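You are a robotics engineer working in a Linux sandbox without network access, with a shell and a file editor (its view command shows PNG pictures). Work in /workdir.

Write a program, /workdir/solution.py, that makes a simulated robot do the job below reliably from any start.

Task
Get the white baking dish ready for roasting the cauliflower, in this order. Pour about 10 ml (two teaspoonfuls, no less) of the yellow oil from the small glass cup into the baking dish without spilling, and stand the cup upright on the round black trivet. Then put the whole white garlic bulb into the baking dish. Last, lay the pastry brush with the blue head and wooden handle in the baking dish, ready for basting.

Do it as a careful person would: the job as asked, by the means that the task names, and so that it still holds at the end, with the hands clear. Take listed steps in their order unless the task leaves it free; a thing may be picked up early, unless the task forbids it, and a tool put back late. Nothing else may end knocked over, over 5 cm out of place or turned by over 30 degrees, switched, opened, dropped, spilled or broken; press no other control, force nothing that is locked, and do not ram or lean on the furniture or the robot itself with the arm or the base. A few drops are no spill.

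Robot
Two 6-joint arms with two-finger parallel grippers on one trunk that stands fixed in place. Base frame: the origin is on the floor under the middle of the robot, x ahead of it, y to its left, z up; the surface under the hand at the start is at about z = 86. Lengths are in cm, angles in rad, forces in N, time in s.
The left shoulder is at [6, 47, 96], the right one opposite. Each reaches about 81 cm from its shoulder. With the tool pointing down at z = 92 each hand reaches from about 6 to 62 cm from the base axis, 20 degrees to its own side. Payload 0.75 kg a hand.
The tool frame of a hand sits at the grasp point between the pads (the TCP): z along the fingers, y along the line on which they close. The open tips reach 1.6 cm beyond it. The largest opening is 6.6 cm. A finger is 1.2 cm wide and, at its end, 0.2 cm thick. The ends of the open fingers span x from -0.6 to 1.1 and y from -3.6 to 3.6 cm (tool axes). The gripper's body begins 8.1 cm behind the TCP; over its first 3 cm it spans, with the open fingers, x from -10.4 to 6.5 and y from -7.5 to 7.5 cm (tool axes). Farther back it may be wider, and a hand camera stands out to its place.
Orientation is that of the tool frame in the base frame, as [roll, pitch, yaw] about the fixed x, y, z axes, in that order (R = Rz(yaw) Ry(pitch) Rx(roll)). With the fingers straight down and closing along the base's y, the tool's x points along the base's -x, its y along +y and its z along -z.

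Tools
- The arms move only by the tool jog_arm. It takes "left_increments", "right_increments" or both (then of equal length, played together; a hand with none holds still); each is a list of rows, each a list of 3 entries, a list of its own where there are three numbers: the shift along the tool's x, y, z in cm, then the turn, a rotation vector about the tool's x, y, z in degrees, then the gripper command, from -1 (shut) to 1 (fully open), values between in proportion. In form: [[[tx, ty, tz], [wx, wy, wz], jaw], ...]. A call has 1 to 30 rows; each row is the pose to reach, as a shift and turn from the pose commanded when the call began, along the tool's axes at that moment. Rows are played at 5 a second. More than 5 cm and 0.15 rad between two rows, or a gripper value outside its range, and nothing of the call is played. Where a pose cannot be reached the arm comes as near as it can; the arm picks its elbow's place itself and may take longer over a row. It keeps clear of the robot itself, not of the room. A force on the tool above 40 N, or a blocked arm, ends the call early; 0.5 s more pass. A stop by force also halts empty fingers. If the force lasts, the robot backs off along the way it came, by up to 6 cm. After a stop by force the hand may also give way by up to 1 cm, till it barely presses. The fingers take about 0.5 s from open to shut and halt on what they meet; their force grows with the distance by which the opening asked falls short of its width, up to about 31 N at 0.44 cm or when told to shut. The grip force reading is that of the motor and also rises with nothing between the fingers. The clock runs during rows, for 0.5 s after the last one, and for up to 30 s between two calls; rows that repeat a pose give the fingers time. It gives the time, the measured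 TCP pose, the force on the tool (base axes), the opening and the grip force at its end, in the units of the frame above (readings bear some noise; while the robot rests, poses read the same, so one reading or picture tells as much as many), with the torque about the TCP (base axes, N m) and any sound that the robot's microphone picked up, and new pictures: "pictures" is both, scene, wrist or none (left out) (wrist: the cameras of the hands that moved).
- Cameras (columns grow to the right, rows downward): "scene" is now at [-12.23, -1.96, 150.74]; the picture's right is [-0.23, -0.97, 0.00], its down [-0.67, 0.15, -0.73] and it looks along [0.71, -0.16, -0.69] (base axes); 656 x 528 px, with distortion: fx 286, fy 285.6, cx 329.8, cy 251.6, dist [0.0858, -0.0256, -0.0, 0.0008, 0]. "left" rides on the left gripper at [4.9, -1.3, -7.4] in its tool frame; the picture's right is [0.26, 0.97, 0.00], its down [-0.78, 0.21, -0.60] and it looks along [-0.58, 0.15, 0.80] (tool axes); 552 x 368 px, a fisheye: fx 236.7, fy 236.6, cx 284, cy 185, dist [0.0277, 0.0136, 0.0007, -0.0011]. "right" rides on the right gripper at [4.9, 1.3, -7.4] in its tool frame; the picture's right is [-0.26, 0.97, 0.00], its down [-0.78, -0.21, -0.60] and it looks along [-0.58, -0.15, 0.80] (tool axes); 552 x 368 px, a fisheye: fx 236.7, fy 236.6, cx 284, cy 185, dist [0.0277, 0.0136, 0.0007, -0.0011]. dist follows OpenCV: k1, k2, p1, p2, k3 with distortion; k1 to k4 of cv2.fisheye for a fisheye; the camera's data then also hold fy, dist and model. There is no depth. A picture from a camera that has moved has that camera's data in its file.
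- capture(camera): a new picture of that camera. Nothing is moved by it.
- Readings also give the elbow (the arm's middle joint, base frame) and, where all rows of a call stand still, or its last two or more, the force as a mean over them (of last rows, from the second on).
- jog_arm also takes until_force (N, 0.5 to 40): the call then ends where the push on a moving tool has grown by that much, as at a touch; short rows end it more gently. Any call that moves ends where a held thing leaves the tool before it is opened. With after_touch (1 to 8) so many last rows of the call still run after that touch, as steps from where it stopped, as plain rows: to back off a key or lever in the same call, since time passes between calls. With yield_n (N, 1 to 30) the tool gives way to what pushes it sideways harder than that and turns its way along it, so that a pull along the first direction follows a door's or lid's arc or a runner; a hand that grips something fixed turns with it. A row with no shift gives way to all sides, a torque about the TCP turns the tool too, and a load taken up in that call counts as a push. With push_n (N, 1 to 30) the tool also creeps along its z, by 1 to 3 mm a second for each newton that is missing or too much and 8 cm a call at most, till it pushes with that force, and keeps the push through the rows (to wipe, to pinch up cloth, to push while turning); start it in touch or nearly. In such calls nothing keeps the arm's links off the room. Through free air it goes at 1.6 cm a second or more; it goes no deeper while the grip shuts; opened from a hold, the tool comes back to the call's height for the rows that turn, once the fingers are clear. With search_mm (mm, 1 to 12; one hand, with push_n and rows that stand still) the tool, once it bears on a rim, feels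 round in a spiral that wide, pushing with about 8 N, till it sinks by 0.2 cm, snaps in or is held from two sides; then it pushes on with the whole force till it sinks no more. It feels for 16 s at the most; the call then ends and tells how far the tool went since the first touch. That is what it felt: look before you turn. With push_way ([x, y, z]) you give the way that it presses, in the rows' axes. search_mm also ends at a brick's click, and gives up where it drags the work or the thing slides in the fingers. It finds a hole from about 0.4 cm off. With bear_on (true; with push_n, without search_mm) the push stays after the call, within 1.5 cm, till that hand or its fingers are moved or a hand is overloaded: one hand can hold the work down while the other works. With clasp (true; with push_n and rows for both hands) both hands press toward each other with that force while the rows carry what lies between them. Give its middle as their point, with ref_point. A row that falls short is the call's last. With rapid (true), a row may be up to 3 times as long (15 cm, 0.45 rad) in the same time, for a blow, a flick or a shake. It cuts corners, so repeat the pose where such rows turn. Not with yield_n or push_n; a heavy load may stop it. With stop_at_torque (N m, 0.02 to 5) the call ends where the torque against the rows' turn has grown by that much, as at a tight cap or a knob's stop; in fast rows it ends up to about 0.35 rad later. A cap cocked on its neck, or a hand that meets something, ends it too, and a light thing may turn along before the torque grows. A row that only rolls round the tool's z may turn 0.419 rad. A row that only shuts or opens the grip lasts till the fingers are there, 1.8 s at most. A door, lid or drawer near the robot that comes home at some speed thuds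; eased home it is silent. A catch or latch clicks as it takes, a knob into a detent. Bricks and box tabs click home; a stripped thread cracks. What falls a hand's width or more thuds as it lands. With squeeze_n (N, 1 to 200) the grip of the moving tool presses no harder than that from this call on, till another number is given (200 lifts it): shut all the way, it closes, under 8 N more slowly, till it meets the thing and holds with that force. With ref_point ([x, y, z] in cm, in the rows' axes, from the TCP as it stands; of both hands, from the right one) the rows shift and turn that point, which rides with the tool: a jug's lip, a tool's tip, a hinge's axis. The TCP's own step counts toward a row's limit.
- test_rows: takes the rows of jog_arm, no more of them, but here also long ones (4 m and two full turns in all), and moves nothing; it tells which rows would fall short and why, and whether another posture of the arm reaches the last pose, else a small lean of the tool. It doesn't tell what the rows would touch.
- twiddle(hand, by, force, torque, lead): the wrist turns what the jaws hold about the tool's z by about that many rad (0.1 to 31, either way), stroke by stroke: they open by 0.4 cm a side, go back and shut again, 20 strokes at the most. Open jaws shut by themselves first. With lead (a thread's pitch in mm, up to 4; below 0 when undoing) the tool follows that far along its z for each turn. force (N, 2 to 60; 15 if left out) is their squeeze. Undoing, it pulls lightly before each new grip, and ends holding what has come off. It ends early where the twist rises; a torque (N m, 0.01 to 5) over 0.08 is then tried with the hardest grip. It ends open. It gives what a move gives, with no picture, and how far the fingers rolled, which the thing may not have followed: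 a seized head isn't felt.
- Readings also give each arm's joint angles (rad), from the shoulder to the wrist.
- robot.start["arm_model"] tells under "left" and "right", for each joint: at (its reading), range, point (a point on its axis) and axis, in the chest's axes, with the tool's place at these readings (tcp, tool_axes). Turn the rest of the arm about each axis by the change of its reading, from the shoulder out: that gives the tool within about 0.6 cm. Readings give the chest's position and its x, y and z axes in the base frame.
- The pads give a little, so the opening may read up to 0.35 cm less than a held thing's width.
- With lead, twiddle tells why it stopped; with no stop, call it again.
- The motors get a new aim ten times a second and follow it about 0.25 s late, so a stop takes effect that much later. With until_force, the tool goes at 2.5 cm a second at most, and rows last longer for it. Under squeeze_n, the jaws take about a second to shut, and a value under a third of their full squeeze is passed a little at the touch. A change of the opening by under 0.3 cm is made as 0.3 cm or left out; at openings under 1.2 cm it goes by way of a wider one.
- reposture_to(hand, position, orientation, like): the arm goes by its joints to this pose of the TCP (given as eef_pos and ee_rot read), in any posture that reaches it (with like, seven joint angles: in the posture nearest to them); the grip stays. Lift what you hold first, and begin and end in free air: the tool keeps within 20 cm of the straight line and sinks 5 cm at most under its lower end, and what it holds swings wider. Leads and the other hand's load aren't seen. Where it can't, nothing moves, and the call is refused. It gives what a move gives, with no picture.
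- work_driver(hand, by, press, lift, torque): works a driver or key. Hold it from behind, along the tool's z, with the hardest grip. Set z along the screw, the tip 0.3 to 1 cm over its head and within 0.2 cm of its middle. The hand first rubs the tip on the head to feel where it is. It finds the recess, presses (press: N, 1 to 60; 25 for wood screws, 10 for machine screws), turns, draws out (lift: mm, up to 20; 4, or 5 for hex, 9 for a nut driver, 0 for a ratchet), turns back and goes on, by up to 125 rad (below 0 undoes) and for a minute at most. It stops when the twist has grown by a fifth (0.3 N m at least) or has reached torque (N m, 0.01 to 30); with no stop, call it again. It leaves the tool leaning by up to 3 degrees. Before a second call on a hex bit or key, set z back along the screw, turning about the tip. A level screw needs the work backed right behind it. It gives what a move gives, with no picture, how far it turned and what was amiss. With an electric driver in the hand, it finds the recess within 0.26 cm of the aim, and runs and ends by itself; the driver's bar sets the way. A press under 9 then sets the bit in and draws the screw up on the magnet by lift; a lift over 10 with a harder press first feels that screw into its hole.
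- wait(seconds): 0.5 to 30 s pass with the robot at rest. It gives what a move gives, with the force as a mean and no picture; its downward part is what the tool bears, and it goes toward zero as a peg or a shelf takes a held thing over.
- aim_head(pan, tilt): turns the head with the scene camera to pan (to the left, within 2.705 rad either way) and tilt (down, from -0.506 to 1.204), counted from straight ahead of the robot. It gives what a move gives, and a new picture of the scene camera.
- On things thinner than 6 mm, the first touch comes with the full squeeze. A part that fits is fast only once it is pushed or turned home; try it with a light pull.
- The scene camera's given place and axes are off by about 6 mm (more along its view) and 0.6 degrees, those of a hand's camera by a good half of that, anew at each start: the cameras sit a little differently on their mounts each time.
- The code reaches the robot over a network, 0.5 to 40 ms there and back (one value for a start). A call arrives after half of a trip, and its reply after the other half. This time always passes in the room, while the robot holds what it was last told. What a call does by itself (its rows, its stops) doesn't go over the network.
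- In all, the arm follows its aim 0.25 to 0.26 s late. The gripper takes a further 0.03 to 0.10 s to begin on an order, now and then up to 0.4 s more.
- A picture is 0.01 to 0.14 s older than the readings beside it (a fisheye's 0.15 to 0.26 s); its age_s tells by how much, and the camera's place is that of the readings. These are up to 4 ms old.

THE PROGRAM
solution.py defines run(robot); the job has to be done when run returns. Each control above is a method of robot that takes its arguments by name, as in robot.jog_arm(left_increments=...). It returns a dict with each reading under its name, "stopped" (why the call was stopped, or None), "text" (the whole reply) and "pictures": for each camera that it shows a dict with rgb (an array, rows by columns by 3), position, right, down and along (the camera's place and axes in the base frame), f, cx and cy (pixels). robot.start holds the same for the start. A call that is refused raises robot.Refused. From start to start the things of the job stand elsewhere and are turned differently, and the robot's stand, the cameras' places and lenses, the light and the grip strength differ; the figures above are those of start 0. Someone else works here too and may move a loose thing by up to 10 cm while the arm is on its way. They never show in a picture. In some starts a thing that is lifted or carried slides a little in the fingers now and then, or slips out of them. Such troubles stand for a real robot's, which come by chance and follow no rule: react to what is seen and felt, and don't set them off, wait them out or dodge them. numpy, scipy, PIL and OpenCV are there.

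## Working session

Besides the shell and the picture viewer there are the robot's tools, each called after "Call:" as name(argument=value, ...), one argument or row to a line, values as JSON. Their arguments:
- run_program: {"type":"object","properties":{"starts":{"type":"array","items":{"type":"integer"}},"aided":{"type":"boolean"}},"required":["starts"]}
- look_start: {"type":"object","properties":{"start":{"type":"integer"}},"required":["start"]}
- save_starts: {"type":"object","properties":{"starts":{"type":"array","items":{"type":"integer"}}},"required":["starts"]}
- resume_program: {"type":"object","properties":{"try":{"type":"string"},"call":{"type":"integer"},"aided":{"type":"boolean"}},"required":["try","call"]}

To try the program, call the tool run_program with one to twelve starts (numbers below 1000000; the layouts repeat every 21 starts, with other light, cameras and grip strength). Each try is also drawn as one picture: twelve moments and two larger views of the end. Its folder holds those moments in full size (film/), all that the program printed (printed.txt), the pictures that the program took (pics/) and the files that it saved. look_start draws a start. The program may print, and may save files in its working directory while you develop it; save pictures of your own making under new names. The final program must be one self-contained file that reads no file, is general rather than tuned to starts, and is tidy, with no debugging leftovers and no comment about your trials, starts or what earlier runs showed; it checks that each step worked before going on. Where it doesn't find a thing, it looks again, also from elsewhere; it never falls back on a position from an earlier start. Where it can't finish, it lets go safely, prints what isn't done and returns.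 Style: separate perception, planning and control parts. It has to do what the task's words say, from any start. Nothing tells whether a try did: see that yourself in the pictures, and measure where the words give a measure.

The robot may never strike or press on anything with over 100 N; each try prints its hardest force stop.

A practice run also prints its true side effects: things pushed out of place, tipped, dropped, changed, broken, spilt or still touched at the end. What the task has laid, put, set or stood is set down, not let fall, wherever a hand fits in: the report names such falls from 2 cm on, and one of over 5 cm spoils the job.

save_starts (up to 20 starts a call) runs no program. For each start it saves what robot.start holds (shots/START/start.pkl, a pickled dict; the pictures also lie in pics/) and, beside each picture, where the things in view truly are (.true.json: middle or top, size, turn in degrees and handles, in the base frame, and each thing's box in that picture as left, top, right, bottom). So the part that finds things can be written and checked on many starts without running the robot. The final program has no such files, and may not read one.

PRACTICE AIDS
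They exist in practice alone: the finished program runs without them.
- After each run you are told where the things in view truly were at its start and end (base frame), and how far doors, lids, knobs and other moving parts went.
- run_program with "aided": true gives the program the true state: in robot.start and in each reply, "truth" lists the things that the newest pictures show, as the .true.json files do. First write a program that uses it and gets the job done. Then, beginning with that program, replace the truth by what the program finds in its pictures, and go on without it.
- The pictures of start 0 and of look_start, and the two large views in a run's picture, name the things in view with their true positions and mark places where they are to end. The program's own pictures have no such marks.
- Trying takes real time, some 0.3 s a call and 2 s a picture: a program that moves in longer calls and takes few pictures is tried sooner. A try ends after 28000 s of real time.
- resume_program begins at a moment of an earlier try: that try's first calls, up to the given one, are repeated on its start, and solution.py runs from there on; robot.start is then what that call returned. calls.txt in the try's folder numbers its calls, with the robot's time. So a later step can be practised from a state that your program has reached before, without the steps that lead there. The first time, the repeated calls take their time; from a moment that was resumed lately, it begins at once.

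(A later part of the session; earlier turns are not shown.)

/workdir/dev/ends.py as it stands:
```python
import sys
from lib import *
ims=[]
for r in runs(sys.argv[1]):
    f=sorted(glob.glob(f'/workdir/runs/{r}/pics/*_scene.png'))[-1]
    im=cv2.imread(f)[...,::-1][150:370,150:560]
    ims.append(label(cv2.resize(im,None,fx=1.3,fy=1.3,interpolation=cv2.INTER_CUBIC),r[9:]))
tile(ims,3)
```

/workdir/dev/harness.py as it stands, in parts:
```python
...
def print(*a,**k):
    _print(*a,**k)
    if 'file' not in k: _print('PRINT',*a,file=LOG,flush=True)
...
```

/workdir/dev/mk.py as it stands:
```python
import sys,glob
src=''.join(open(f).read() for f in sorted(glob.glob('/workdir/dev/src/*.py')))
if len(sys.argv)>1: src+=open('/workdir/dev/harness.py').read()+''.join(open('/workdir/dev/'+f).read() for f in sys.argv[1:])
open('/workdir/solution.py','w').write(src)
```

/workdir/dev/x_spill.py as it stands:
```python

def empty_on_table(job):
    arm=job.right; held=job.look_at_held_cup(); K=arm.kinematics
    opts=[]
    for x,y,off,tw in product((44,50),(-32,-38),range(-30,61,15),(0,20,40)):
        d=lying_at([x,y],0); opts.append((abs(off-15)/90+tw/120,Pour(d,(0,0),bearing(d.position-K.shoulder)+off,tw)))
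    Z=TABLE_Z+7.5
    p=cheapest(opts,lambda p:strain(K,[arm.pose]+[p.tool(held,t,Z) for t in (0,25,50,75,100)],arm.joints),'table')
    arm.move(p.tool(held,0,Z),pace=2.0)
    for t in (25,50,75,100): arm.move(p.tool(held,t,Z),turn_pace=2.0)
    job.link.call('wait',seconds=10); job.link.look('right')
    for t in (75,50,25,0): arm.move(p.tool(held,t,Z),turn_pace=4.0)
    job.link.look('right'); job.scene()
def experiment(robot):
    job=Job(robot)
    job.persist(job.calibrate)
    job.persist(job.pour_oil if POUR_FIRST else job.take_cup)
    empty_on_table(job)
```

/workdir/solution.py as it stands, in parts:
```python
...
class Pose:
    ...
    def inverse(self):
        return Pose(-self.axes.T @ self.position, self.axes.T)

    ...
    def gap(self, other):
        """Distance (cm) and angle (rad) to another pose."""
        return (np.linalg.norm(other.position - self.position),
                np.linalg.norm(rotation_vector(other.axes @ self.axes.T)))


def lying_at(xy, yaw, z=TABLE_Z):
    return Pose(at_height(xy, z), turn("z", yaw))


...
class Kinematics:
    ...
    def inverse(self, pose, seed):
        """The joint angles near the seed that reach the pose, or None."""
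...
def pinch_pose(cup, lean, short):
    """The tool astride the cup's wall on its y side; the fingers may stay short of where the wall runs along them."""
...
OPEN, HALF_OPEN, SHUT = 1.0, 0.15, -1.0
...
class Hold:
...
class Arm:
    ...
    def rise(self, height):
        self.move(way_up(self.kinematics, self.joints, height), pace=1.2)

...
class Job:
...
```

Call:
run_program(
  starts=[740001,740002,740003,740004,740005,740006,740007,740008,740009,740010,740011,740012],
)

```text
start 740001: the program ran to its end; ended at 271 s after 172 calls; force stops 0; side effects: none; picture: runs/070_start740001/film.png
truly, at the start (base frame, cm): glass oil cup middle [73.1, -24.3, 88.2], turned -148.0 degrees; baking dish middle [37.9, -0.7, 88.7], turned -86.0 degrees; trivet middle [54.7, -42.9, 86.9], turned -177.0 degrees; garlic bulb middle [38.2, -35.4, 88.6], turned 175.0 degrees; pastry brush middle [46.8, 27.6, 86.6], turned -155.0 degrees; seasoning dish middle [58.2, -26.8, 87.2], turned -91.0 degrees; pepper dish middle [58.8, -14.8, 87.2], turned -90.0 degrees; salt dish middle [59.0, -4.0, 87.2], turned -91.0 degrees
truly, at the end (base frame, cm): glass oil cup middle [55.1, -42.8, 90.0], turned -141.0 degrees; baking dish middle [37.9, -0.7, 88.7], turned -86.0 degrees; trivet middle [54.7, -42.9, 86.9], turned -177.0 degrees; garlic bulb middle [41.0, -6.1, 89.2], turned -160.0 degrees; pastry brush middle [33.3, -1.1, 87.2], turned 93.0 degrees; hot plate dial middle [59.4, 50.5, 89.2], turned to -0.0 degrees (shut 0.0, open -240.0); teaspoon middle [57.5, -63.0, 86.7], turned -86.0 degrees; steel pot middle [73.5, 53.5, 99.9], turned -90.0 degrees; hot plate middle [73.4, 53.5, 89.7], turned -90.0 degrees
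truly, parts that move: hot plate dial turns from 0 (shut) to -240 (open) degrees: -0 at the start, -0 to -0 on the way, -0 at the end
Poured about 12.5 ml.
Done.

start 740002: the program ran to its end; ended at 313 s after 197 calls; force stops 0; side effects: none; picture: runs/070_start740002/film.png
truly, at the start (base frame, cm): glass oil cup middle [74.1, -18.3, 88.2], turned 172.0 degrees; baking dish middle [35.5, 10.4, 88.7], turned -174.0 degrees; trivet middle [36.5, -36.1, 86.9], turned 33.0 degrees; garlic bulb middle [35.8, -16.8, 88.6], turned -123.0 degrees; pastry brush middle [47.6, 36.7, 86.6], turned 139.0 degrees; salt dish middle [59.0, 6.0, 87.2], turned -91.0 degrees; teaspoon middle [57.5, -53.0, 86.7], turned -86.0 degrees; pepper dish middle [58.8, -4.8, 87.2], turned -90.0 degrees
truly, at the end (base frame, cm): glass oil cup middle [36.7, -36.1, 90.0], turned 122.0 degrees; baking dish middle [35.5, 10.4, 88.7], turned -174.0 degrees; trivet middle [36.5, -36.1, 86.9], turned 33.0 degrees; garlic bulb middle [30.1, 6.0, 89.2], turned -103.0 degrees; pastry brush middle [35.0, 14.4, 87.2], turned 7.0 degrees; teaspoon middle [57.5, -53.0, 86.7], turned -86.0 degrees; hot plate dial middle [59.4, 60.5, 89.2], turned to -0.0 degrees (shut 0.0, open -240.0); whisk middle [68.0, -66.5, 88.3], turned 2.0 degrees; steel pot middle [73.5, 63.5, 99.9], turned -90.0 degrees
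truly, parts that move: hot plate dial turns from 0 (shut) to -240 (open) degrees: -0 at the start, -0 to -0 on the way, -0 at the end
Poured about 13.5 ml.
Setback: the left hand lost what it held.
Done.

start 740003: the program ran to its end; ended at 279 s after 178 calls; force stops 0; side effects: none; picture: runs/070_start740003/film.png
truly, at the start (base frame, cm): glass oil cup middle [74.3, -26.7, 88.2], turned -59.0 degrees; baking dish middle [37.1, -2.6, 88.7], turned 113.0 degrees; trivet middle [52.2, -40.7, 86.9], turned 179.0 degrees; garlic bulb middle [38.7, -27.6, 88.6], turned 3.0 degrees; pastry brush middle [43.2, 28.6, 86.6], turned 128.0 degrees; salt dish middle [59.0, -4.0, 87.2], turned -91.0 degrees; pepper dish middle [58.8, -14.8, 87.2], turned -90.0 degrees; teaspoon middle [57.5, -63.0, 86.7], turned -86.0 degrees
truly, at the end (base frame, cm): glass oil cup middle [52.7, -40.8, 90.0], turned -53.0 degrees; baking dish middle [37.1, -2.6, 88.7], turned 113.0 degrees; trivet middle [52.2, -40.7, 86.9], turned 179.0 degrees; garlic bulb middle [38.5, 4.0, 89.2], turned 31.0 degrees; pastry brush middle [32.9, -4.5, 87.2], turned 112.0 degrees; hot plate dial middle [59.4, 50.5, 89.2], turned to -0.0 degrees (shut 0.0, open -240.0); teaspoon middle [57.5, -63.0, 86.7], turned -86.0 degrees; steel pot middle [73.5, 53.5, 99.9], turned -90.0 degrees
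truly, parts that move: hot plate dial turns from 0 (shut) to -240 (open) degrees: -0 at the start, -0 to -0 on the way, -0 at the end
Poured about 12.4 ml.
Done.

start 740004: the program ran to its end; ended at 268 s after 174 calls; force stops 0; side effects: none; picture: runs/070_start740004/film.png
truly, at the start (base frame, cm): glass oil cup middle [77.2, -23.5, 88.2], turned 100.0 degrees; baking dish middle [35.4, -1.2, 88.7], turned 0.0 degrees; trivet middle [32.6, -44.8, 86.9], turned 13.0 degrees; garlic bulb middle [32.0, -21.3, 88.6], turned -163.0 degrees; pastry brush middle [30.7, 30.9, 86.6], turned 6.0 degrees; hot plate dial middle [59.4, 55.5, 89.2], turned to -0.0 degrees (shut 0.0, open -240.0); steel pot middle [73.5, 58.5, 99.9], turned -90.0 degrees; seasoning dish middle [58.2, -21.8, 87.2], turned -91.0 degrees; pepper dish middle [58.8, -9.8, 87.2], turned -90.0 degrees; hot plate middle [73.4, 58.5, 89.7], turned -90.0 degrees; salt dish middle [59.0, 1.0, 87.2], turned -91.0 degrees
truly, at the end (base frame, cm): glass oil cup middle [32.9, -45.0, 90.0], turned 24.0 degrees; baking dish middle [35.4, -1.2, 88.7], turned 0.0 degrees; trivet middle [32.6, -44.8, 86.9], turned 13.0 degrees; garlic bulb middle [29.5, -4.8, 89.2], turned -147.0 degrees; pastry brush middle [35.0, 2.8, 87.2], turned 2.0 degrees; hot plate dial middle [59.4, 55.5, 89.2], turned to -0.0 degrees (shut 0.0, open -240.0); teaspoon middle [57.5, -58.0, 86.7], turned -86.0 degrees; steel pot middle [73.5, 58.5, 99.9], turned -90.0 degrees; whisk middle [68.0, -71.5, 88.3], turned 2.0 degrees
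truly, parts that move: hot plate dial turns from 0 (shut) to -240 (open) degrees: -0 at the start, -0 to -0 on the way, -0 at the end
Poured about 11.6 ml.
Done.

start 740005: the program ran to its end; ended at 281 s after 179 calls; force stops 0; side effects: none; picture: runs/070_start740005/film.png
truly, at the start (base frame, cm): glass oil cup middle [69.8, -26.6, 88.2], turned 34.0 degrees; baking dish middle [35.4, -9.8, 88.7], turned 1.0 degrees; trivet middle [34.8, -50.0, 86.9], turned -5.0 degrees; garlic bulb middle [38.6, -29.1, 88.6], turned 160.0 degrees; pastry brush middle [46.4, 23.7, 86.6], turned 20.0 degrees; hot plate dial middle [59.4, 50.5, 89.2], turned to -0.0 degrees (shut 0.0, open -240.0); seasoning dish middle [58.2, -26.9, 87.2], turned -91.0 degrees; steel pot middle [73.5, 53.5, 99.9], turned -90.0 degrees; pepper dish middle [58.8, -14.8, 87.2], turned -90.0 degrees; hot plate middle [73.4, 53.5, 89.7], turned -90.0 degrees; salt dish middle [59.0, -4.0, 87.2], turned -91.0 degrees
truly, at the end (base frame, cm): glass oil cup middle [35.1, -50.3, 90.0], turned -17.0 degrees; baking dish middle [35.4, -9.7, 88.7], turned 1.0 degrees; trivet middle [34.8, -50.0, 86.9], turned -5.0 degrees; garlic bulb middle [29.4, -12.7, 89.2], turned -174.0 degrees; pastry brush middle [35.1, -5.4, 87.2], turned 1.0 degrees; hot plate dial middle [59.4, 50.5, 89.2], turned to -0.0 degrees (shut 0.0, open -240.0); teaspoon middle [57.5, -63.0, 86.7], turned -86.0 degrees; steel pot middle [73.5, 53.5, 99.9], turned -90.0 degrees; hot plate middle [73.4, 53.5, 89.7], turned -90.0 degrees
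truly, parts that move: hot plate dial turns from 0 (shut) to -240 (open) degrees: -0 at the start, -0 to -0 on the way, -0 at the end
Poured about 11.5 ml.
Setback: the brush is no longer where it was.
Done.

start 740006: the program ran to its end; ended at 276 s after 184 calls; force stops 0; side effects: none; picture: runs/070_start740006/film.png
truly, at the start (base frame, cm): glass oil cup middle [72.7, -23.3, 88.2], turned -14.0 degrees; baking dish middle [34.9, -8.9, 88.7], turned 174.0 degrees; trivet middle [41.8, -47.2, 86.9], turned -14.0 degrees; garlic bulb middle [33.6, -28.2, 88.6], turned 72.0 degrees; pastry brush middle [43.1, 18.0, 86.6], turned 161.0 degrees; hot plate dial middle [59.4, 50.5, 89.2], turned to -0.0 degrees (shut 0.0, open -240.0)
truly, at the end (base frame, cm): glass oil cup middle [42.4, -47.2, 90.0], turned -6.0 degrees; baking dish middle [34.9, -8.9, 88.7], turned 174.0 degrees; trivet middle [41.8, -47.2, 86.9], turned -14.0 degrees; garlic bulb middle [28.8, -11.3, 89.2], turned 95.0 degrees; pastry brush middle [35.6, -4.0, 87.2], turned 173.0 degrees; hot plate dial middle [59.4, 50.5, 89.2], turned to -0.0 degrees (shut 0.0, open -240.0); teaspoon middle [57.5, -63.0, 86.7], turned -86.0 degrees; steel pot middle [73.5, 53.5, 99.9], turned -90.0 degrees
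truly, parts that move: hot plate dial turns from 0 (shut) to -240 (open) degrees: -0 at the start, -0 to -0 on the way, -0 at the end
Poured about 12.0 ml.
Done.

start 740007: the program ran to its end; ended at 298 s after 194 calls; force stops 0; side effects: none; picture: runs/070_start740007/film.png
truly, at the start (base frame, cm): glass oil cup middle [78.8, -28.2, 88.2], turned 127.0 degrees; baking dish middle [36.2, -12.8, 88.7], turned 174.0 degrees; trivet middle [41.0, -50.5, 86.9], turned -9.0 degrees; garlic bulb middle [34.5, -30.3, 88.6], turned -168.0 degrees; pastry brush middle [34.5, 28.2, 86.6], turned -82.0 degrees; hot plate dial middle [59.4, 50.5, 89.2], turned to -0.0 degrees (shut 0.0, open -240.0); seasoning dish middle [58.2, -26.8, 87.2], turned -91.0 degrees
truly, at the end (base frame, cm): glass oil cup middle [41.4, -50.7, 90.0], turned 148.0 degrees; baking dish middle [36.2, -12.5, 88.7], turned 174.0 degrees; trivet middle [41.0, -50.5, 86.9], turned -9.0 degrees; garlic bulb middle [29.8, -15.3, 89.2], turned -145.0 degrees; pastry brush middle [37.1, -8.6, 87.2], turned 172.0 degrees; hot plate dial middle [59.4, 50.5, 89.2], turned to -0.0 degrees (shut 0.0, open -240.0); teaspoon middle [57.5, -63.0, 86.7], turned -86.0 degrees; steel pot middle [73.5, 53.5, 99.9], turned -90.0 degrees
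truly, parts that move: hot plate dial turns from 0 (shut) to -240 (open) degrees: -0 at the start, -0 to -0 on the way, -0 at the end
Poured about 11.3 ml.
Setback: the brush is no longer where it was.
Done.

start 740008: the program ran to its end; ended at 282 s after 179 calls; force stops 0; side effects: none; picture: runs/070_start740008/film.png
truly, at the start (base frame, cm): glass oil cup middle [68.8, -24.1, 88.2], turned 179.0 degrees; baking dish middle [34.5, 4.5, 88.7], turned -2.0 degrees; trivet middle [42.1, -39.1, 86.9], turned 171.0 degrees; garlic bulb middle [30.7, -15.1, 88.6], turned -101.0 degrees; pastry brush middle [40.2, 30.0, 86.6], turned 159.0 degrees; salt dish middle [59.0, 1.0, 87.2], turned -91.0 degrees; teaspoon middle [57.5, -58.0, 86.7], turned -86.0 degrees; pepper dish middle [58.8, -9.8, 87.2], turned -90.0 degrees
truly, at the end (base frame, cm): glass oil cup middle [42.6, -39.2, 90.0], turned -179.0 degrees; baking dish middle [34.5, 4.5, 88.7], turned -2.0 degrees; trivet middle [42.1, -39.1, 86.9], turned 171.0 degrees; garlic bulb middle [28.7, 0.6, 89.2], turned -88.0 degrees; pastry brush middle [34.9, 8.4, 87.2], turned -1.0 degrees; hot plate dial middle [59.4, 55.5, 89.2], turned to -0.0 degrees (shut 0.0, open -240.0); teaspoon middle [57.5, -58.0, 86.7], turned -86.0 degrees; steel pot middle [73.5, 58.5, 99.9], turned -90.0 degrees; whisk middle [68.0, -71.5, 88.3], turned 2.0 degrees
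truly, parts that move: hot plate dial turns from 0 (shut) to -240 (open) degrees: -0 at the start, -0 to -0 on the way, -0 at the end
Poured about 13.0 ml.
Done.

start 740009: the program ran to its end; ended at 304 s after 174 calls; force stops 0; side effects: none; picture: runs/070_start740009/film.png
truly, at the start (base frame, cm): glass oil cup middle [68.4, -10.6, 88.2], turned -23.0 degrees; baking dish middle [40.8, 11.9, 88.7], turned -89.0 degrees; trivet middle [38.9, -30.5, 86.9], turned -87.0 degrees; garlic bulb middle [30.7, -11.4, 88.6], turned 26.0 degrees; pastry brush middle [36.7, 36.1, 86.6], turned 2.0 degrees; salt dish middle [59.0, 11.0, 87.2], turned -91.0 degrees; teaspoon middle [57.5, -48.0, 86.7], turned -86.0 degrees; pepper dish middle [58.8, 0.2, 87.2], turned -90.0 degrees
truly, at the end (base frame, cm): glass oil cup middle [39.4, -30.5, 90.0], turned -58.0 degrees; baking dish middle [40.8, 11.9, 88.7], turned -89.0 degrees; trivet middle [38.9, -30.5, 86.9], turned -87.0 degrees; garlic bulb middle [38.0, 6.0, 89.2], turned 27.0 degrees; pastry brush middle [44.9, 11.2, 87.2], turned 92.0 degrees; teaspoon middle [57.5, -48.0, 86.7], turned -86.0 degrees; hot plate dial middle [59.4, 65.5, 89.2], turned to -0.0 degrees (shut 0.0, open -240.0); whisk middle [68.0, -61.5, 88.3], turned 2.0 degrees
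truly, parts that move: hot plate dial turns from 0 (shut) to -240 (open) degrees: -0 at the start, -0 to -0 on the way, -0 at the end
Poured about 11.6 ml.
Done.

start 740010: the program ran to its end; ended at 265 s after 172 calls; force stops 0; side effects: none; picture: runs/070_start740010/film.png
truly, at the start (base frame, cm): glass oil cup middle [73.1, -34.8, 88.2], turned -82.0 degrees; baking dish middle [42.5, -4.7, 88.7], turned 87.0 degrees; trivet middle [36.8, -45.4, 86.9], turned 167.0 degrees; garlic bulb middle [47.5, -28.1, 88.6], turned 145.0 degrees; pastry brush middle [45.6, 24.0, 86.6], turned -102.0 degrees; hot plate dial middle [64.4, 50.5, 89.2], turned to -0.0 degrees (shut 0.0, open -240.0); seasoning dish middle [63.2, -26.9, 87.2], turned -91.0 degrees; steel pot middle [78.5, 53.5, 99.9], turned -90.0 degrees; pepper dish middle [63.8, -14.8, 87.2], turned -90.0 degrees; hot plate middle [78.4, 53.5, 89.7], turned -90.0 degrees
truly, at the end (base frame, cm): glass oil cup middle [37.1, -45.8, 90.0], turned -137.0 degrees; baking dish middle [42.5, -4.7, 88.7], turned 87.0 degrees; trivet middle [36.8, -45.4, 86.9], turned 167.0 degrees; garlic bulb middle [46.3, -10.5, 89.2], turned 163.0 degrees; pastry brush middle [38.4, -4.5, 87.2], turned -91.0 degrees; hot plate dial middle [64.4, 50.5, 89.2], turned to -0.0 degrees (shut 0.0, open -240.0); teaspoon middle [62.5, -63.0, 86.7], turned -86.0 degrees
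truly, parts that move: hot plate dial turns from 0 (shut) to -240 (open) degrees: -0 at the start, -0 to -0 on the way, -0 at the end
Poured about 11.7 ml.
Done.

start 740011: the program ran to its end; ended at 302 s after 190 calls; force stops 0; side effects: none; picture: runs/070_start740011/film.png
truly, at the start (base frame, cm): glass oil cup middle [74.8, -22.3, 88.2], turned 58.0 degrees; baking dish middle [38.0, -1.0, 88.7], turned -90.0 degrees; trivet middle [38.8, -41.4, 86.9], turned 154.0 degrees; garlic bulb middle [38.0, -24.3, 88.6], turned 13.0 degrees; pastry brush middle [48.7, 21.8, 86.6], turned 166.0 degrees; seasoning dish middle [58.2, -21.9, 87.2], turned -91.0 degrees; salt dish middle [59.0, 1.0, 87.2], turned -91.0 degrees; pepper dish middle [58.8, -9.8, 87.2], turned -90.0 degrees
truly, at the end (base frame, cm): glass oil cup middle [39.2, -41.1, 90.0], turned 92.0 degrees; baking dish middle [38.0, -1.0, 88.7], turned -90.0 degrees; trivet middle [38.8, -41.4, 86.9], turned 154.0 degrees; garlic bulb middle [41.3, -7.0, 89.2], turned 26.0 degrees; pastry brush middle [33.5, -1.3, 87.2], turned 91.0 degrees; hot plate dial middle [59.4, 55.5, 89.2], turned to -0.0 degrees (shut 0.0, open -240.0); teaspoon middle [57.5, -58.0, 86.7], turned -86.0 degrees; steel pot middle [73.5, 58.5, 99.9], turned -90.0 degrees; whisk middle [68.0, -71.5, 88.3], turned 2.0 degrees
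truly, parts that move: hot plate dial turns from 0 (shut) to -240 (open) degrees: -0 at the start, -0 to -0 on the way, -0 at the end
Poured about 11.8 ml.
Setback: the brush is no longer where it was.
Done.

start 740012: the program ran to its end; ended at 301 s after 196 calls; force stops 0; side effects: none; picture: runs/070_start740012/film.png
truly, at the start (base frame, cm): glass oil cup middle [79.3, -28.6, 88.2], turned 169.0 degrees; baking dish middle [43.0, -6.0, 88.7], turned -90.0 degrees; trivet middle [55.8, -42.8, 86.9], turned 82.0 degrees; garlic bulb middle [34.0, -36.9, 88.6], turned -95.0 degrees; pastry brush middle [37.1, 20.7, 86.6], turned -38.0 degrees; hot plate dial middle [64.4, 50.5, 89.2], turned to -0.0 degrees (shut 0.0, open -240.0); steel pot middle [78.5, 53.5, 99.9], turned -90.0 degrees; seasoning dish middle [63.2, -26.8, 87.2], turned -91.0 degrees; pepper dish middle [63.8, -14.8, 87.2], turned -90.0 degrees; hot plate middle [78.4, 53.5, 89.7], turned -90.0 degrees
truly, at the end (base frame, cm): glass oil cup middle [56.3, -42.6, 90.0], turned 157.0 degrees; baking dish middle [43.0, -6.0, 88.7], turned -90.0 degrees; trivet middle [55.8, -42.8, 86.9], turned 82.0 degrees; garlic bulb middle [47.0, -11.5, 89.2], turned -74.0 degrees; pastry brush middle [38.8, -5.6, 87.2], turned -90.0 degrees; hot plate dial middle [64.4, 50.5, 89.2], turned to -0.0 degrees (shut 0.0, open -240.0); teaspoon middle [62.5, -63.0, 86.7], turned -86.0 degrees
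truly, parts that move: hot plate dial turns from 0 (shut) to -240 (open) degrees: -0 at the start, -0 to -0 on the way, -0 at the end
Poured about 11.4 ml.
Setback: the brush is no longer where it was.
Done.
```

```bash
cd /workdir/dev; python ends.py '070_*'; cat ../runs/070_start740002/printed.txt; grep -n -i -E "thud|sound|left the|lost" ../runs/070_start740002/calls.txt | head; tail -45 ../runs/070_start740002/calls.txt | cut -c1-170
```

```text
Poured about 13.5 ml.
Setback: the left hand lost what it held.
Done.
153 246.0 s jog_arm
154 246.1 s capture
155 246.3 s capture
156 246.4 s capture
157 246.7 s capture
158 249.7 s jog_arm
159 251.7 s jog_arm
160 251.7 s capture
161 254.2 s jog_arm
162 255.6 s jog_arm
163 255.6 s capture
164 258.1 s jog_arm
165 260.7 s jog_arm
166 262.9 s jog_arm
167 265.4 s jog_arm
168 267.9 s jog_arm
169 270.7 s jog_arm
170 270.7 s capture
171 271.0 s capture
172 272.3 s aim_head
173 272.4 s capture
174 274.0 s aim_head
175 274.1 s capture
176 275.4 s aim_head
177 275.5 s capture
178 275.8 s capture
179 278.7 s jog_arm
180 280.7 s jog_arm
181 280.7 s capture
182 283.2 s jog_arm
183 283.3 s capture
184 285.8 s jog_arm
185 288.1 s jog_arm
186 290.9 s jog_arm
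187 290.9 s capture
188 297.2 s jog_arm
189 297.2 s capture
190 299.9 s jog_arm
191 299.9 s capture
192 302.2 s jog_arm
193 303.7 s jog_arm
194 306.6 s jog_arm
195 313.2 s jog_arm
196 313.2 s capture
197 313.5 s capture
```

View /workdir/dev/v.png

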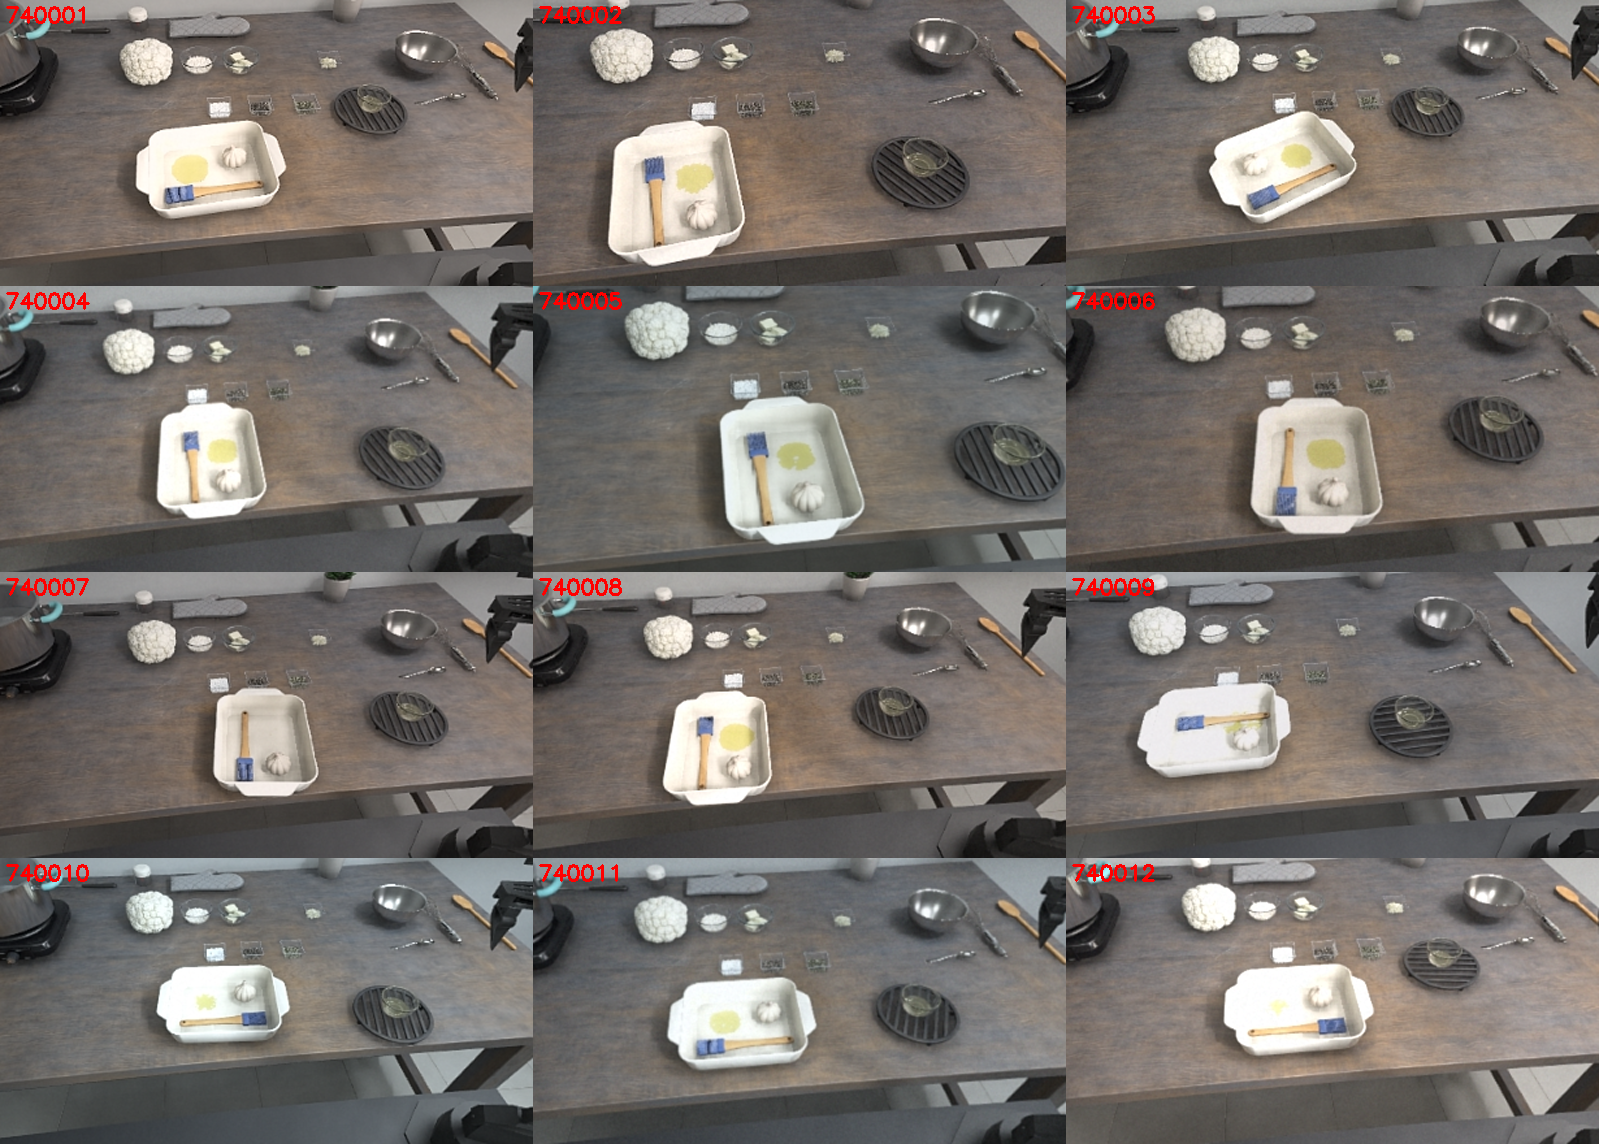

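```bash
cd /workdir/dev; cat src/e_control.py; grep -n "def plan_pinch" -A22 src/d_planning.py; cat x_tilt0.py | head -30; python - <<'E'
import os,glob
for d in sorted(glob.glob('/workdir/runs/070_*')):
    nums=[(int(f[:3]),f[4:-4]) for f in sorted(os.listdir(d+'/pics')) if f.endswith('png')]; S=set(nums)
    L=[n for n,c in nums if c=='left' and (n+1,'scene') in S and (n+2,'right') in S and n>10]
    C=[l.split() for l in open(d+'/calls.txt')]
    names=[c[-1] for c in C]
    idx=[i for i in range(40,len(C)-6) if names[i:i+7]==['capture']*3+['jog_arm']*4]
    print(d[-15:],L[-1],[C[i+6][0] for i in idx])
E
```

```text
# ======================================================================================
# Control
# ======================================================================================

OPEN, HALF_OPEN, SHUT = 1.0, 0.15, -1.0
WIDEST = 6.6
FIRM_GRIP = 12.0  # N; with less, the fingers are still on their way


def eased(rows):
    """The shares of a way that takes so many rows at full pace, with a gentle start and end."""
    count = math.ceil(rows) + (2 if rows > 1 else 1)
    speeds = np.minimum(np.minimum(np.arange(count) + 1, count - np.arange(count)), 3)
    return np.cumsum(speeds) / speeds.sum()


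@dataclass
class Hold:
    held: Pose  # of the thing, in the tool frame
    origin: np.ndarray  # the joint angles at which the hand took it
    least_opening: float


class Link:
    """The robot with its latest readings and its calibration."""

    def __init__(self, robot):
        self.robot, self.readings = robot, dict(robot.start)
        self.kinematics = {hand: Kinematics(robot.start, hand) for hand in ("right", "left")}
        self.calibration = Calibration(self.kinematics)

    def call(self, control, **arguments):
        try:
            reply = getattr(self.robot, control)(**arguments)
        except self.robot.Refused as refusal:
            raise Setback(f"the robot refused {control}: {refusal}") from refusal
        self.readings.update(reply)
        return reply

    def joint_readings(self, hand):
        return np.array(self.readings[hand + "_joint angles"], float)[JOINTS]

    def look(self, name):
        """A new picture, with the camera's true place."""
        camera = Camera(self.call("capture", camera=name)["pictures"][name])
        camera.pose = self.calibration.true_pose(name, camera, None if name == "scene" else self.joint_readings(name))
        return camera


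class Arm:
    """Moves one tool to true poses, allowing for the joints' offsets, sag and friction."""

    def __init__(self, link, hand):
        self.link, self.hand, self.kinematics = link, hand, link.kinematics[hand]
        self.command = link.joint_readings(hand)
        self.sense = np.zeros(6)
        self.learned_lag = np.zeros((3, 6))
        self.jaw = OPEN
        self.hold = None

    @property
    def joints(self):
        return self.link.joint_readings(self.hand) + self.link.calibration.joint_offsets(self.hand)

    @property
    def pose(self):
        return self.kinematics.forward(self.joints)

    @property
    def opening(self):
        return self.link.readings[self.hand + "_gripper_width"]

    def _usual_lag(self, joints, sense):
        """Where each joint comes to rest, relative to its command, after turning in the given sense."""
        tool, points, axes = self.kinematics.chain(joints)
        outward = np.cross(axes[1], UP)
        masses = np.array([points[1] + points[2], points[2] + points[4], points[4] + tool.position]) / 2
        load = np.array([0.8, 0.8, 0.9]) @ ((masses - points[1]) @ outward)
        sag = np.array([0, 0.019 * load - 0.2, -0.1, 0, 0.2, 0])
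        friction = np.array([0.2, 0.45 + 0.01 * abs(load), 0.3, 0.3, 0.3, 0.3])
        return np.radians(sag - sense * friction)

    def _commands(self, path):
        here, commands = self.joints, []
        for joints in path:
            turning = np.abs(joints - here) > 0.003
            self.sense = np.where(turning, np.sign(joints - here), self.sense)
            here = np.where(turning, joints, here)
            lag = self._usual_lag(joints, self.sense) + self.learned_lag[self.sense.astype(int), range(6)]
            commands.append(joints - self.link.calibration.joint_offsets(self.hand) - lag)
        return commands

    def _learn(self):
        """Remember how far the joints have come to rest from their commands."""
        lag = self.link.joint_readings(self.hand) - self.command
        surprise = np.clip(lag - self._usual_lag(self.joints, self.sense), -0.03, 0.03)
        cells = self.sense.astype(int), range(6)
        self.learned_lag[cells] += 0.6 * (surprise - self.learned_lag[cells])

    def _play(self, rows, jaws, **options):
        """Play joint commands as the rows of one call. Gives why the robot stopped early, or None."""
        origin = self.kinematics.forward(self.command).inverse()
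        steps = [origin @ self.kinematics.forward(row) for row in rows]
        increments = [[step.position.tolist(), np.degrees(rotation_vector(step.axes)).tolist(), float(jaw)]
                      for step, jaw in zip(steps, jaws)]
        reply = self.link.call("jog_arm", **{self.hand + "_increments": increments}, pictures="none", **options)
        self.command = self.link.joint_readings(self.hand) if reply["stopped"] else rows[-1]
        return reply["stopped"]

    def follow(self, path, hold=2):
        """Go through true joint angles, and stay at the last for so many rows. Gives why it stopped early, or None."""
        rows = [self.command]
        for command in self._commands(path):
            last = rows[-1]
            distance, angle = self.kinematics.forward(last).gap(self.kinematics.forward(command))
            count = math.ceil(max(distance / 4.6, angle / 0.135, 1e-6))
            rows += [last + (command - last) * (k + 1) / count for k in range(count)]
        rows = rows[1:] + rows[-1:] * hold
        for first in range(0, len(rows), 30):
            stopped = self._play(rows[first:first + 30], [self.jaw] * 30)
            if stopped:
                return stopped
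        self._learn()
        return None

    def _insist(self, plan_path, **options):
        """Follow a path. The joints' friction alone can pass for a force, so go on after stops that gained ground."""
        remaining, stalls = math.inf, 0
        while stalls < 3:
            path = plan_path()
            stopped = self.follow(path, **options)
            if self.hold and self.opening < self.hold.least_opening:
                self.hold = None
                raise Setback(f"the {self.hand} hand lost what it held")
            before, remaining = remaining, self.pose.gap(self.kinematics.forward(path[-1]))[0]
            if not stopped or remaining < 0.5:
                return
            stalls += remaining > before - 0.3
        raise Setback(f"the {self.hand} arm was stopped: {stopped}")

    def swing_to(self, pose):
        """Go to a pose in free air by the joints."""
        goal = self.kinematics.posture(pose)
        if goal is None:
            raise Setback(f"the {self.hand} arm cannot reach {np.round(pose.position)}")

        def path():
            start, (distance, angle) = self.joints, self.pose.gap(pose)
            rows = max(distance / 3.5, angle / 0.12, np.abs(goal - start).max() / 0.12)
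            return [start + (goal - start) * share for share in eased(rows)]

        self._insist(path)

    def move(self, pose, pace=2.5, turn_pace=6.0, **options):
        """Go straight to a pose; the paces are per row."""
        def path():
            start, joints = self.pose, [self.joints]
            distance, angle = start.gap(pose)
            for share in eased(max(distance / pace, math.degrees(angle) / turn_pace)):
                joints.append(self.kinematics.inverse(start.toward(pose, share), joints[-1]))
                if joints[-1] is None:
                    raise Setback(f"the {self.hand} arm cannot reach {np.round(pose.position)}")
            return joints[1:]

        self._insist(path, **options)

    def rise(self, height):
        self.move(way_up(self.kinematics, self.joints, height), pace=1.2)

    def lift_level(self, z):
        """Take the tool straight up to that height, and turn what it holds upright on the way."""
        upright = levelled(self.pose, self.hold.held)
        self.move(raised(upright, z - upright.position[2]), pace=1.2, turn_pace=4.0)

    def settle(self, pose, tolerance, tries=2, **options):
        """Go straight to a pose, then work off what is left of the way; a stretched arm overshoots such small steps."""
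        self.move(pose, **options)
        for _ in range(tries):
            if self.pose.gap(pose)[0] > max(tolerance, 0.7 if self.joints[2] < STRETCHED else 0.0):
                self.move(pose)

    def set_jaw(self, jaw, **options):
        """Open or shut the fingers in small steps, so that they do not flick what lies between them."""
        self.jaw = jaw
        for _ in range(4):  # a stop by force halts the fingers too
            now = 2 * self.opening / WIDEST - 1
            steps = int(np.clip(abs(jaw - now) / 0.1, 1, 6))
            jaws = [*np.linspace(now, jaw, steps + 1)[1:].clip(SHUT, OPEN), jaw, jaw]
            if not self._play([self.command] * len(jaws), jaws, **options):
                return
        raise Setback(f"the {self.hand} hand's fingers were stopped")

    def take(self, tool, thing, openings, squeeze):
        """Go the last bit to the tool's pose and grip the thing there; the fingers have to stop within the openings."""
        self.settle(tool, 0.3, tries=1, pace=0.7)
        self.set_jaw(SHUT, squeeze_n=squeeze)
        if self.link.readings[self.hand + "_grip_force"] < FIRM_GRIP:
            self.set_jaw(SHUT)
        if not openings[0] < self.opening < openings[1] or self.pose.gap(tool)[0] > 1.2:
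            raise Setback(f"the {self.hand} hand missed its grip")
        self.hold = Hold(self.pose.inverse() @ thing, self.joints, openings[0])

    def release(self, jaw):
        self.hold = None
        self.set_jaw(jaw)

157:def plan_pinch(kinematics, rim):
158-    """The tool's pose for pinching the cup's wall, and the cup's pose (y toward that wall) once it is pinched."""
159-    options = []
160-    for lean, (offset, short) in product(range(20, 60, 2), ((PINCH_BEARING, 0.0), (20, 0.6), (16, 1.2))):
161-        cup = lying_at(rim, bearing(rim - kinematics.shoulder) + offset, rim[2])
162-        tool = pinch_pose(cup, lean, short)
163-        drawn_in = cup.shifted(tool.position - pinch_pose(cup, lean, 0.0).position)
164-        options.append((((lean - 20) / 20) ** 2 + 0.6 * short ** 2, (tool, drawn_in)))
165-
166-    def cost(option):
167-        tool = option[0]
168-        stooping = max(0.0, TABLE_Z + 3.6 - tool.place(HAND_OUTLINE[HAND_OUTLINE[:, 2] < -8])[:, 2].min())
169-        return strain(kinematics, [before_pinch(tool), tool]) + 0.8 * stooping
170-
171-    return cheapest(options, cost, "the cup")
172-
173-
174-def before_pinch(tool):
175-    return raised(tool.shifted(-3 * tool.axes[:, 2]), 3)
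176-
177-
178-@dataclass
179-class Pour:

K=[0]
def snap(job,tag,cams=('scene',)):
    for c in cams:
        r=job.link.call('capture',camera=c)
        cv2.imwrite(f"{'s' if c=='scene' else 'w'}{K[0]:02d}_{tag}.png",np.asarray(r['pictures'][c]['rgb'])[...,::-1])
    K[0]+=1
def run(robot):
    robot.start={**robot.wait(seconds=0.5),**robot.start}
    job=Job(robot); R,L=job.right,job.left; R.jaw=SHUT
    snap(job,'hover')
    p=R.pose
    for dz in (0,): R.move(raised(p,dz),pace=0.5)
    snap(job,'dabbed')
    R.move(raised(p,10)); job.park(R); snap(job,'away')
    job.locate_dish(job.head_views()); d=job.dish
    if d.axes[1,0]<0: d=Pose(d.position,turn('z',180)@d.axes)
    wall=at_height(d.place([4,10.5,0]),DISH_RIM_Z-1.5)
    yaw=bearing(d.axes[:,0])+180
    tool=Pose(wall,downward(yaw,0))
    print(d.position,wall,yaw)
    L.swing_to(raised(tool,8)); L.move(tool,pace=1); L.set_jaw(SHUT,squeeze_n=200); print(L.opening)
    snap(job,'grip')
    pivot=at_height(d.place([0,-9,0]),TABLE_Z); ax=d.axes[:,0]
    from scipy.spatial.transform import Rotation
    for a in (5,10,15,20,25):
        M=Rotation.from_rotvec(ax*math.radians(a)).as_matrix()
        L.move(Pose(pivot+M@(tool.position-pivot),M@tool.axes),pace=0.6,turn_pace=2); robot.wait(seconds=3)
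        snap(job,f'tilt{a}',('scene','left'))
    L.move(tool,pace=0.6,turn_pace=2); L.set_jaw(OPEN); L.move(raised(tool,10)); job.park(L); snap(job,'end')
070_start740001 118 ['111']
070_start740002 124 ['117']
070_start740003 123 ['116']
070_start740004 122 ['115']
070_start740005 116 ['110']
070_start740006 131 ['125']
070_start740007 128 ['122']
070_start740008 124 ['117']
070_start740009 119 ['112']
070_start740010 119 ['112']
070_start740011 119 ['111']
070_start740012 127 ['120']
```

```bash
cd /workdir/dev; sed -n '98,120p' ../runs/070_start740001/calls.txt | tr '\n' ';'; echo; ls ../runs/070_start740001/pics/*.png | xargs -n1 basename | tail -32 | tr '\n' ' '; sed -n 140,156p src/d_planning.py; sed -n 178,215p src/d_planning.py
```

```text
98 146.9 s capture;99 150.7 s jog_arm;100 150.7 s capture;101 150.9 s capture;102 151.1 s capture;103 151.3 s capture;104 155.0 s jog_arm;105 155.0 s capture;106 155.2 s capture;107 155.5 s capture;108 158.3 s jog_arm;109 160.5 s jog_arm;110 162.8 s jog_arm;111 167.2 s jog_arm;112 167.2 s capture;113 167.3 s capture;114 173.8 s jog_arm;115 173.9 s capture;116 175.6 s jog_arm;117 175.7 s capture;118 178.3 s jog_arm;119 178.3 s capture;120 180.4 s jog_arm;
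113_left.png 114_scene.png 115_right.png 116_scene.png 118_left.png 119_scene.png 120_right.png 126_scene.png 127_right.png 129_right.png 131_scene.png 133_scene.png 140_scene.png 142_right.png 144_scene.png 145_scene.png 147_right.png 149_right.png 151_right.png 157_scene.png 159_scene.png 164_scene.png 165_scene.png 166_scene.png 167_scene.png 170_left.png 174_left.png 179_left.png 181_scene.png 183_scene.png 188_scene.png 189_scene.png 
def spot_in(dish, corner, spot):
    """A spot on the dish's floor, mirrored by the corner's signs."""
    return at_height(dish.place([*np.multiply(corner, spot), 0]), DISH_FLOOR_Z)


def pinch_pose(cup, lean, short):
    """The tool astride the cup's wall on its y side; the fingers may stay short of where the wall runs along them."""
    slope = math.radians(lean)
    behind = PINCH_DEPTH * math.tan(slope) + 1.1 / math.cos(slope)
    ahead = 1.6 * math.sin(slope) + 0.6 * math.cos(slope)
    wall = (CUP_RIM_RADIUS + math.sqrt(CUP_RIM_RADIUS ** 2 - (short + (behind + ahead) / 2) ** 2)) / 2
    down_the_wall = -turn("x", -CUP_WALL_SLANT)[:, 2]
    return cup @ Pose([(behind - ahead) / 2 - short, wall, 0.1] + PINCH_DEPTH * down_the_wall,
                      downward(0, lean, -CUP_WALL_SLANT))


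@dataclass
class Pour:
    """A way to tip the cup with its lip low over one spot in the dish, so that nothing splashes."""
    dish: Pose
    corner: tuple
    yaw: float  # where the fingers point
    twist: float  # how far the lip lies ahead of the wall that is opposite the pinch

    @property
    def spot(self):
        return spot_in(self.dish, self.corner, PUDDLE_SPOT)

    def tool(self, held, tilt, least_z=DISH_FLOOR_Z + 1.9):
        """The lowest pose at this tilt that keeps the cup and the hand above least_z and off the dish's walls."""
        tipped = turn("z", self.yaw + self.twist) @ turn("x", tilt)
        cup = Pose(self.spot + CUP_RADIUS * tipped[:, 1], tipped @ turn("z", -self.twist))
        tool = cup @ held.inverse()
        points = np.r_[cup.place(cup_surface()), tool.place(HAND_OUTLINE)]
        floors = np.interp(inside_dish(self.dish, points), [2.0, 3.7], [DISH_RIM_Z + 0.8, DISH_FLOOR_Z])
        return raised(tool, (np.maximum(floors, least_z) - points[:, 2]).max())

    def hover(self, held):
        """The pose with the cup upright over the dish, and out of the way of a look at the puddle."""
        return self.tool(held, 0, TABLE_Z + LIFT).shifted(-6 * heading(self.yaw))

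    def lip_height(self, held, tilt):
        return (self.tool(held, tilt) @ held).position[2] - CUP_RADIUS * math.sin(math.radians(tilt)) - DISH_FLOOR_Z

    def hidden_share(self, held, eye):
        """How much of the full puddle's edge the cup, the hand and the dish's wall hide from an eye."""
        tool, edge = self.tool(held, POURING_TILTS[1]), self.spot + circle(4.2, 24)
        rays = (eye - edge) / np.linalg.norm(eye - edge, axis=1, keepdims=True)
        middles = np.r_[tool.place(HAND_BALLS[:, :3]), (tool @ held).place([[0, 0, -1.5]])]
        misses = np.linalg.norm(np.cross(middles[:, None] - edge, rays), axis=-1)
        over_wall = edge + rays * (DISH_RIM_Z - DISH_FLOOR_Z) / rays[:, 2:]
        blocked = (misses < np.r_[HAND_BALLS[:, 3], CUP_RADIUS][:, None]).any(0)
        return (blocked | (inside_dish(self.dish, over_wall) < 1)).mean()
```

```bash
cd /workdir/dev; cat > x_rest.py <<'E'

def experiment(robot):
    robot.start={**robot.wait(seconds=0.5),**robot.start}
    job=Job(robot); arm=job.right; arm.jaw=SHUT; p=arm.pose
    best=min(((lean,yaw) for lean in range(16,64,2) for yaw in range(-180,180,2)),key=lambda a:pinch_pose(lying_at([0,0],a[1],0),a[0],0).gap(Pose(np.zeros(3),p.axes))[1])
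    held=pinch_pose(lying_at([0,0],0,0),best[0],0).inverse()
    arm.hold=Hold(held,arm.joints,0.08); arm.rise(1.5)
    empty_on_table(job)
E
python - <<'E'
s=open('/workdir/dev/x_spill.py').read(); open('/workdir/dev/x_empty.py','w').write(s[:s.index('def experiment')])
E
python mk.py x_empty.py x_rest.py; python -c "import ast;ast.parse(open('/workdir/solution.py').read())"
```

```text
(no output)
```

Call:
resume_program(
  try="070_start740007",
  call=122,
)

```text
start 740007: the program ran to its end; ended at 216 s after 17 calls; force stops 0; side effects: spilled 13 ml or g; oil cup is still touched; something was spilt; picture: runs/071_start740007/film.png
truly, at the start (base frame, cm): glass oil cup middle [78.8, -28.2, 88.2], turned 127.0 degrees; baking dish middle [36.2, -12.8, 88.7], turned 174.0 degrees; trivet middle [41.0, -50.5, 86.9], turned -9.0 degrees; garlic bulb middle [34.5, -30.3, 88.6], turned -168.0 degrees; pastry brush middle [34.5, 28.2, 86.6], turned -82.0 degrees; hot plate dial middle [59.4, 50.5, 89.2], turned to -0.0 degrees (shut 0.0, open -240.0); seasoning dish middle [58.2, -26.8, 87.2], turned -91.0 degrees
truly, at the end (base frame, cm): glass oil cup middle [41.0, -29.2, 96.0], turned 139.0 degrees; baking dish middle [36.2, -12.8, 88.7], turned 173.0 degrees; trivet middle [41.0, -50.5, 86.9], turned -9.0 degrees; garlic bulb middle [34.5, -30.3, 88.6], turned -168.0 degrees; pastry brush middle [34.5, 28.2, 86.6], turned -82.0 degrees; seasoning dish middle [58.2, -26.8, 87.2], turned -91.0 degrees; pepper dish middle [58.8, -14.8, 87.2], turned -90.0 degrees; salt dish middle [59.0, -4.0, 87.2], turned -91.0 degrees; hot plate dial middle [59.4, 50.5, 89.2], turned to -0.0 degrees (shut 0.0, open -240.0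); garlic dish middle [77.6, -38.7, 87.2], turned -93.0 degrees; butter pat middle [78.2, -13.5, 87.6]; steel pot middle [73.5, 53.5, 99.9], turned -90.0 degrees; butter bowl middle [78.0, -11.9, 88.1], turned -90.0 degrees
truly, parts that move: hot plate dial turns from 0 (shut) to -240 (open) degrees: -0 at the start, -0 to -0 on the way, -0 at the end
```

Call:
resume_program(
  try="070_start740001",
  call=111,
)

```text
start 740001: the program ran to its end; ended at 213 s after 17 calls; force stops 0; side effects: spilled 17 ml or g; oil cup is still touched; something was spilt; picture: runs/072_start740001/film.png
truly, at the start (base frame, cm): glass oil cup middle [73.1, -24.3, 88.2], turned -148.0 degrees; baking dish middle [37.9, -0.7, 88.7], turned -86.0 degrees; trivet middle [54.7, -42.9, 86.9], turned -177.0 degrees; garlic bulb middle [38.2, -35.4, 88.6], turned 175.0 degrees; pastry brush middle [46.8, 27.6, 86.6], turned -155.0 degrees; seasoning dish middle [58.2, -26.8, 87.2], turned -91.0 degrees; pepper dish middle [58.8, -14.8, 87.2], turned -90.0 degrees; salt dish middle [59.0, -4.0, 87.2], turned -91.0 degrees
truly, at the end (base frame, cm): glass oil cup middle [48.7, -27.7, 96.5], turned -150.0 degrees; baking dish middle [37.9, -0.7, 88.7], turned -86.0 degrees; trivet middle [54.7, -42.9, 86.9], turned -177.0 degrees; garlic bulb middle [38.2, -35.4, 88.6], turned 175.0 degrees; pastry brush middle [46.8, 27.6, 86.6], turned -155.0 degrees; seasoning dish middle [58.2, -26.8, 87.2], turned -91.0 degrees; pepper dish middle [58.8, -14.8, 87.2], turned -90.0 degrees; salt dish middle [59.0, -4.0, 87.2], turned -91.0 degrees; hot plate dial middle [59.4, 50.5, 89.2], turned to -0.0 degrees (shut 0.0, open -240.0); butter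 pat middle [78.2, -13.5, 87.6]; butter bowl middle [78.0, -11.9, 88.1], turned -90.0 degrees; garlic dish middle [77.6, -38.7, 87.2], turned -93.0 degrees; butter pat middle [80.4, -11.1, 88.2]; steel pot middle [73.5, 53.5, 99.9], turned -90.0 degrees; parmesan bowl middle [79.0, 0.7, 88.2], turned -90.0 degrees
truly, parts that move: hot plate dial turns from 0 (shut) to -240 (open) degrees: -0 at the start, -0 to -0 on the way, -0 at the end
```

Call:
resume_program(
  try="070_start740002",
  call=117,
)

```text
start 740002: the program ran to its end; ended at 221 s after 17 calls; force stops 0; side effects: spilled 13 ml or g; oil cup is still touched; something was spilt; picture: runs/073_start740002/film.png
truly, at the start (base frame, cm): glass oil cup middle [74.1, -18.3, 88.2], turned 172.0 degrees; baking dish middle [35.5, 10.4, 88.7], turned -174.0 degrees; trivet middle [36.5, -36.1, 86.9], turned 33.0 degrees; garlic bulb middle [35.8, -16.8, 88.6], turned -123.0 degrees; pastry brush middle [47.6, 36.7, 86.6], turned 139.0 degrees; salt dish middle [59.0, 6.0, 87.2], turned -91.0 degrees; teaspoon middle [57.5, -53.0, 86.7], turned -86.0 degrees; pepper dish middle [58.8, -4.8, 87.2], turned -90.0 degrees
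truly, at the end (base frame, cm): glass oil cup middle [42.4, -28.0, 95.9], turned 161.0 degrees; baking dish middle [35.5, 10.4, 88.7], turned -174.0 degrees; trivet middle [36.5, -36.1, 86.9], turned 33.0 degrees; garlic bulb middle [35.8, -16.8, 88.6], turned -123.0 degrees; pastry brush middle [47.6, 36.7, 86.6], turned 139.0 degrees; seasoning dish middle [58.2, -16.9, 87.2], turned -91.0 degrees; pepper dish middle [58.8, -4.8, 87.2], turned -90.0 degrees; hot plate dial middle [59.4, 60.5, 89.2], turned to -0.0 degrees (shut 0.0, open -240.0); teaspoon middle [57.5, -53.0, 86.7], turned -86.0 degrees; salt dish middle [59.0, 6.0, 87.2], turned -91.0 degrees; garlic dish middle [77.6, -28.7, 87.2], turned -93.0 degrees; small mixing bowl middle [72.5, -53.5, 89.9], turned -90.0 degrees; steel pot middle [73.5, 63.5, 99.9], turned -90.0 degrees
truly, parts that move: hot plate dial turns from 0 (shut) to -240 (open) degrees: -0 at the start, -0 to -0 on the way, -0 at the end
```

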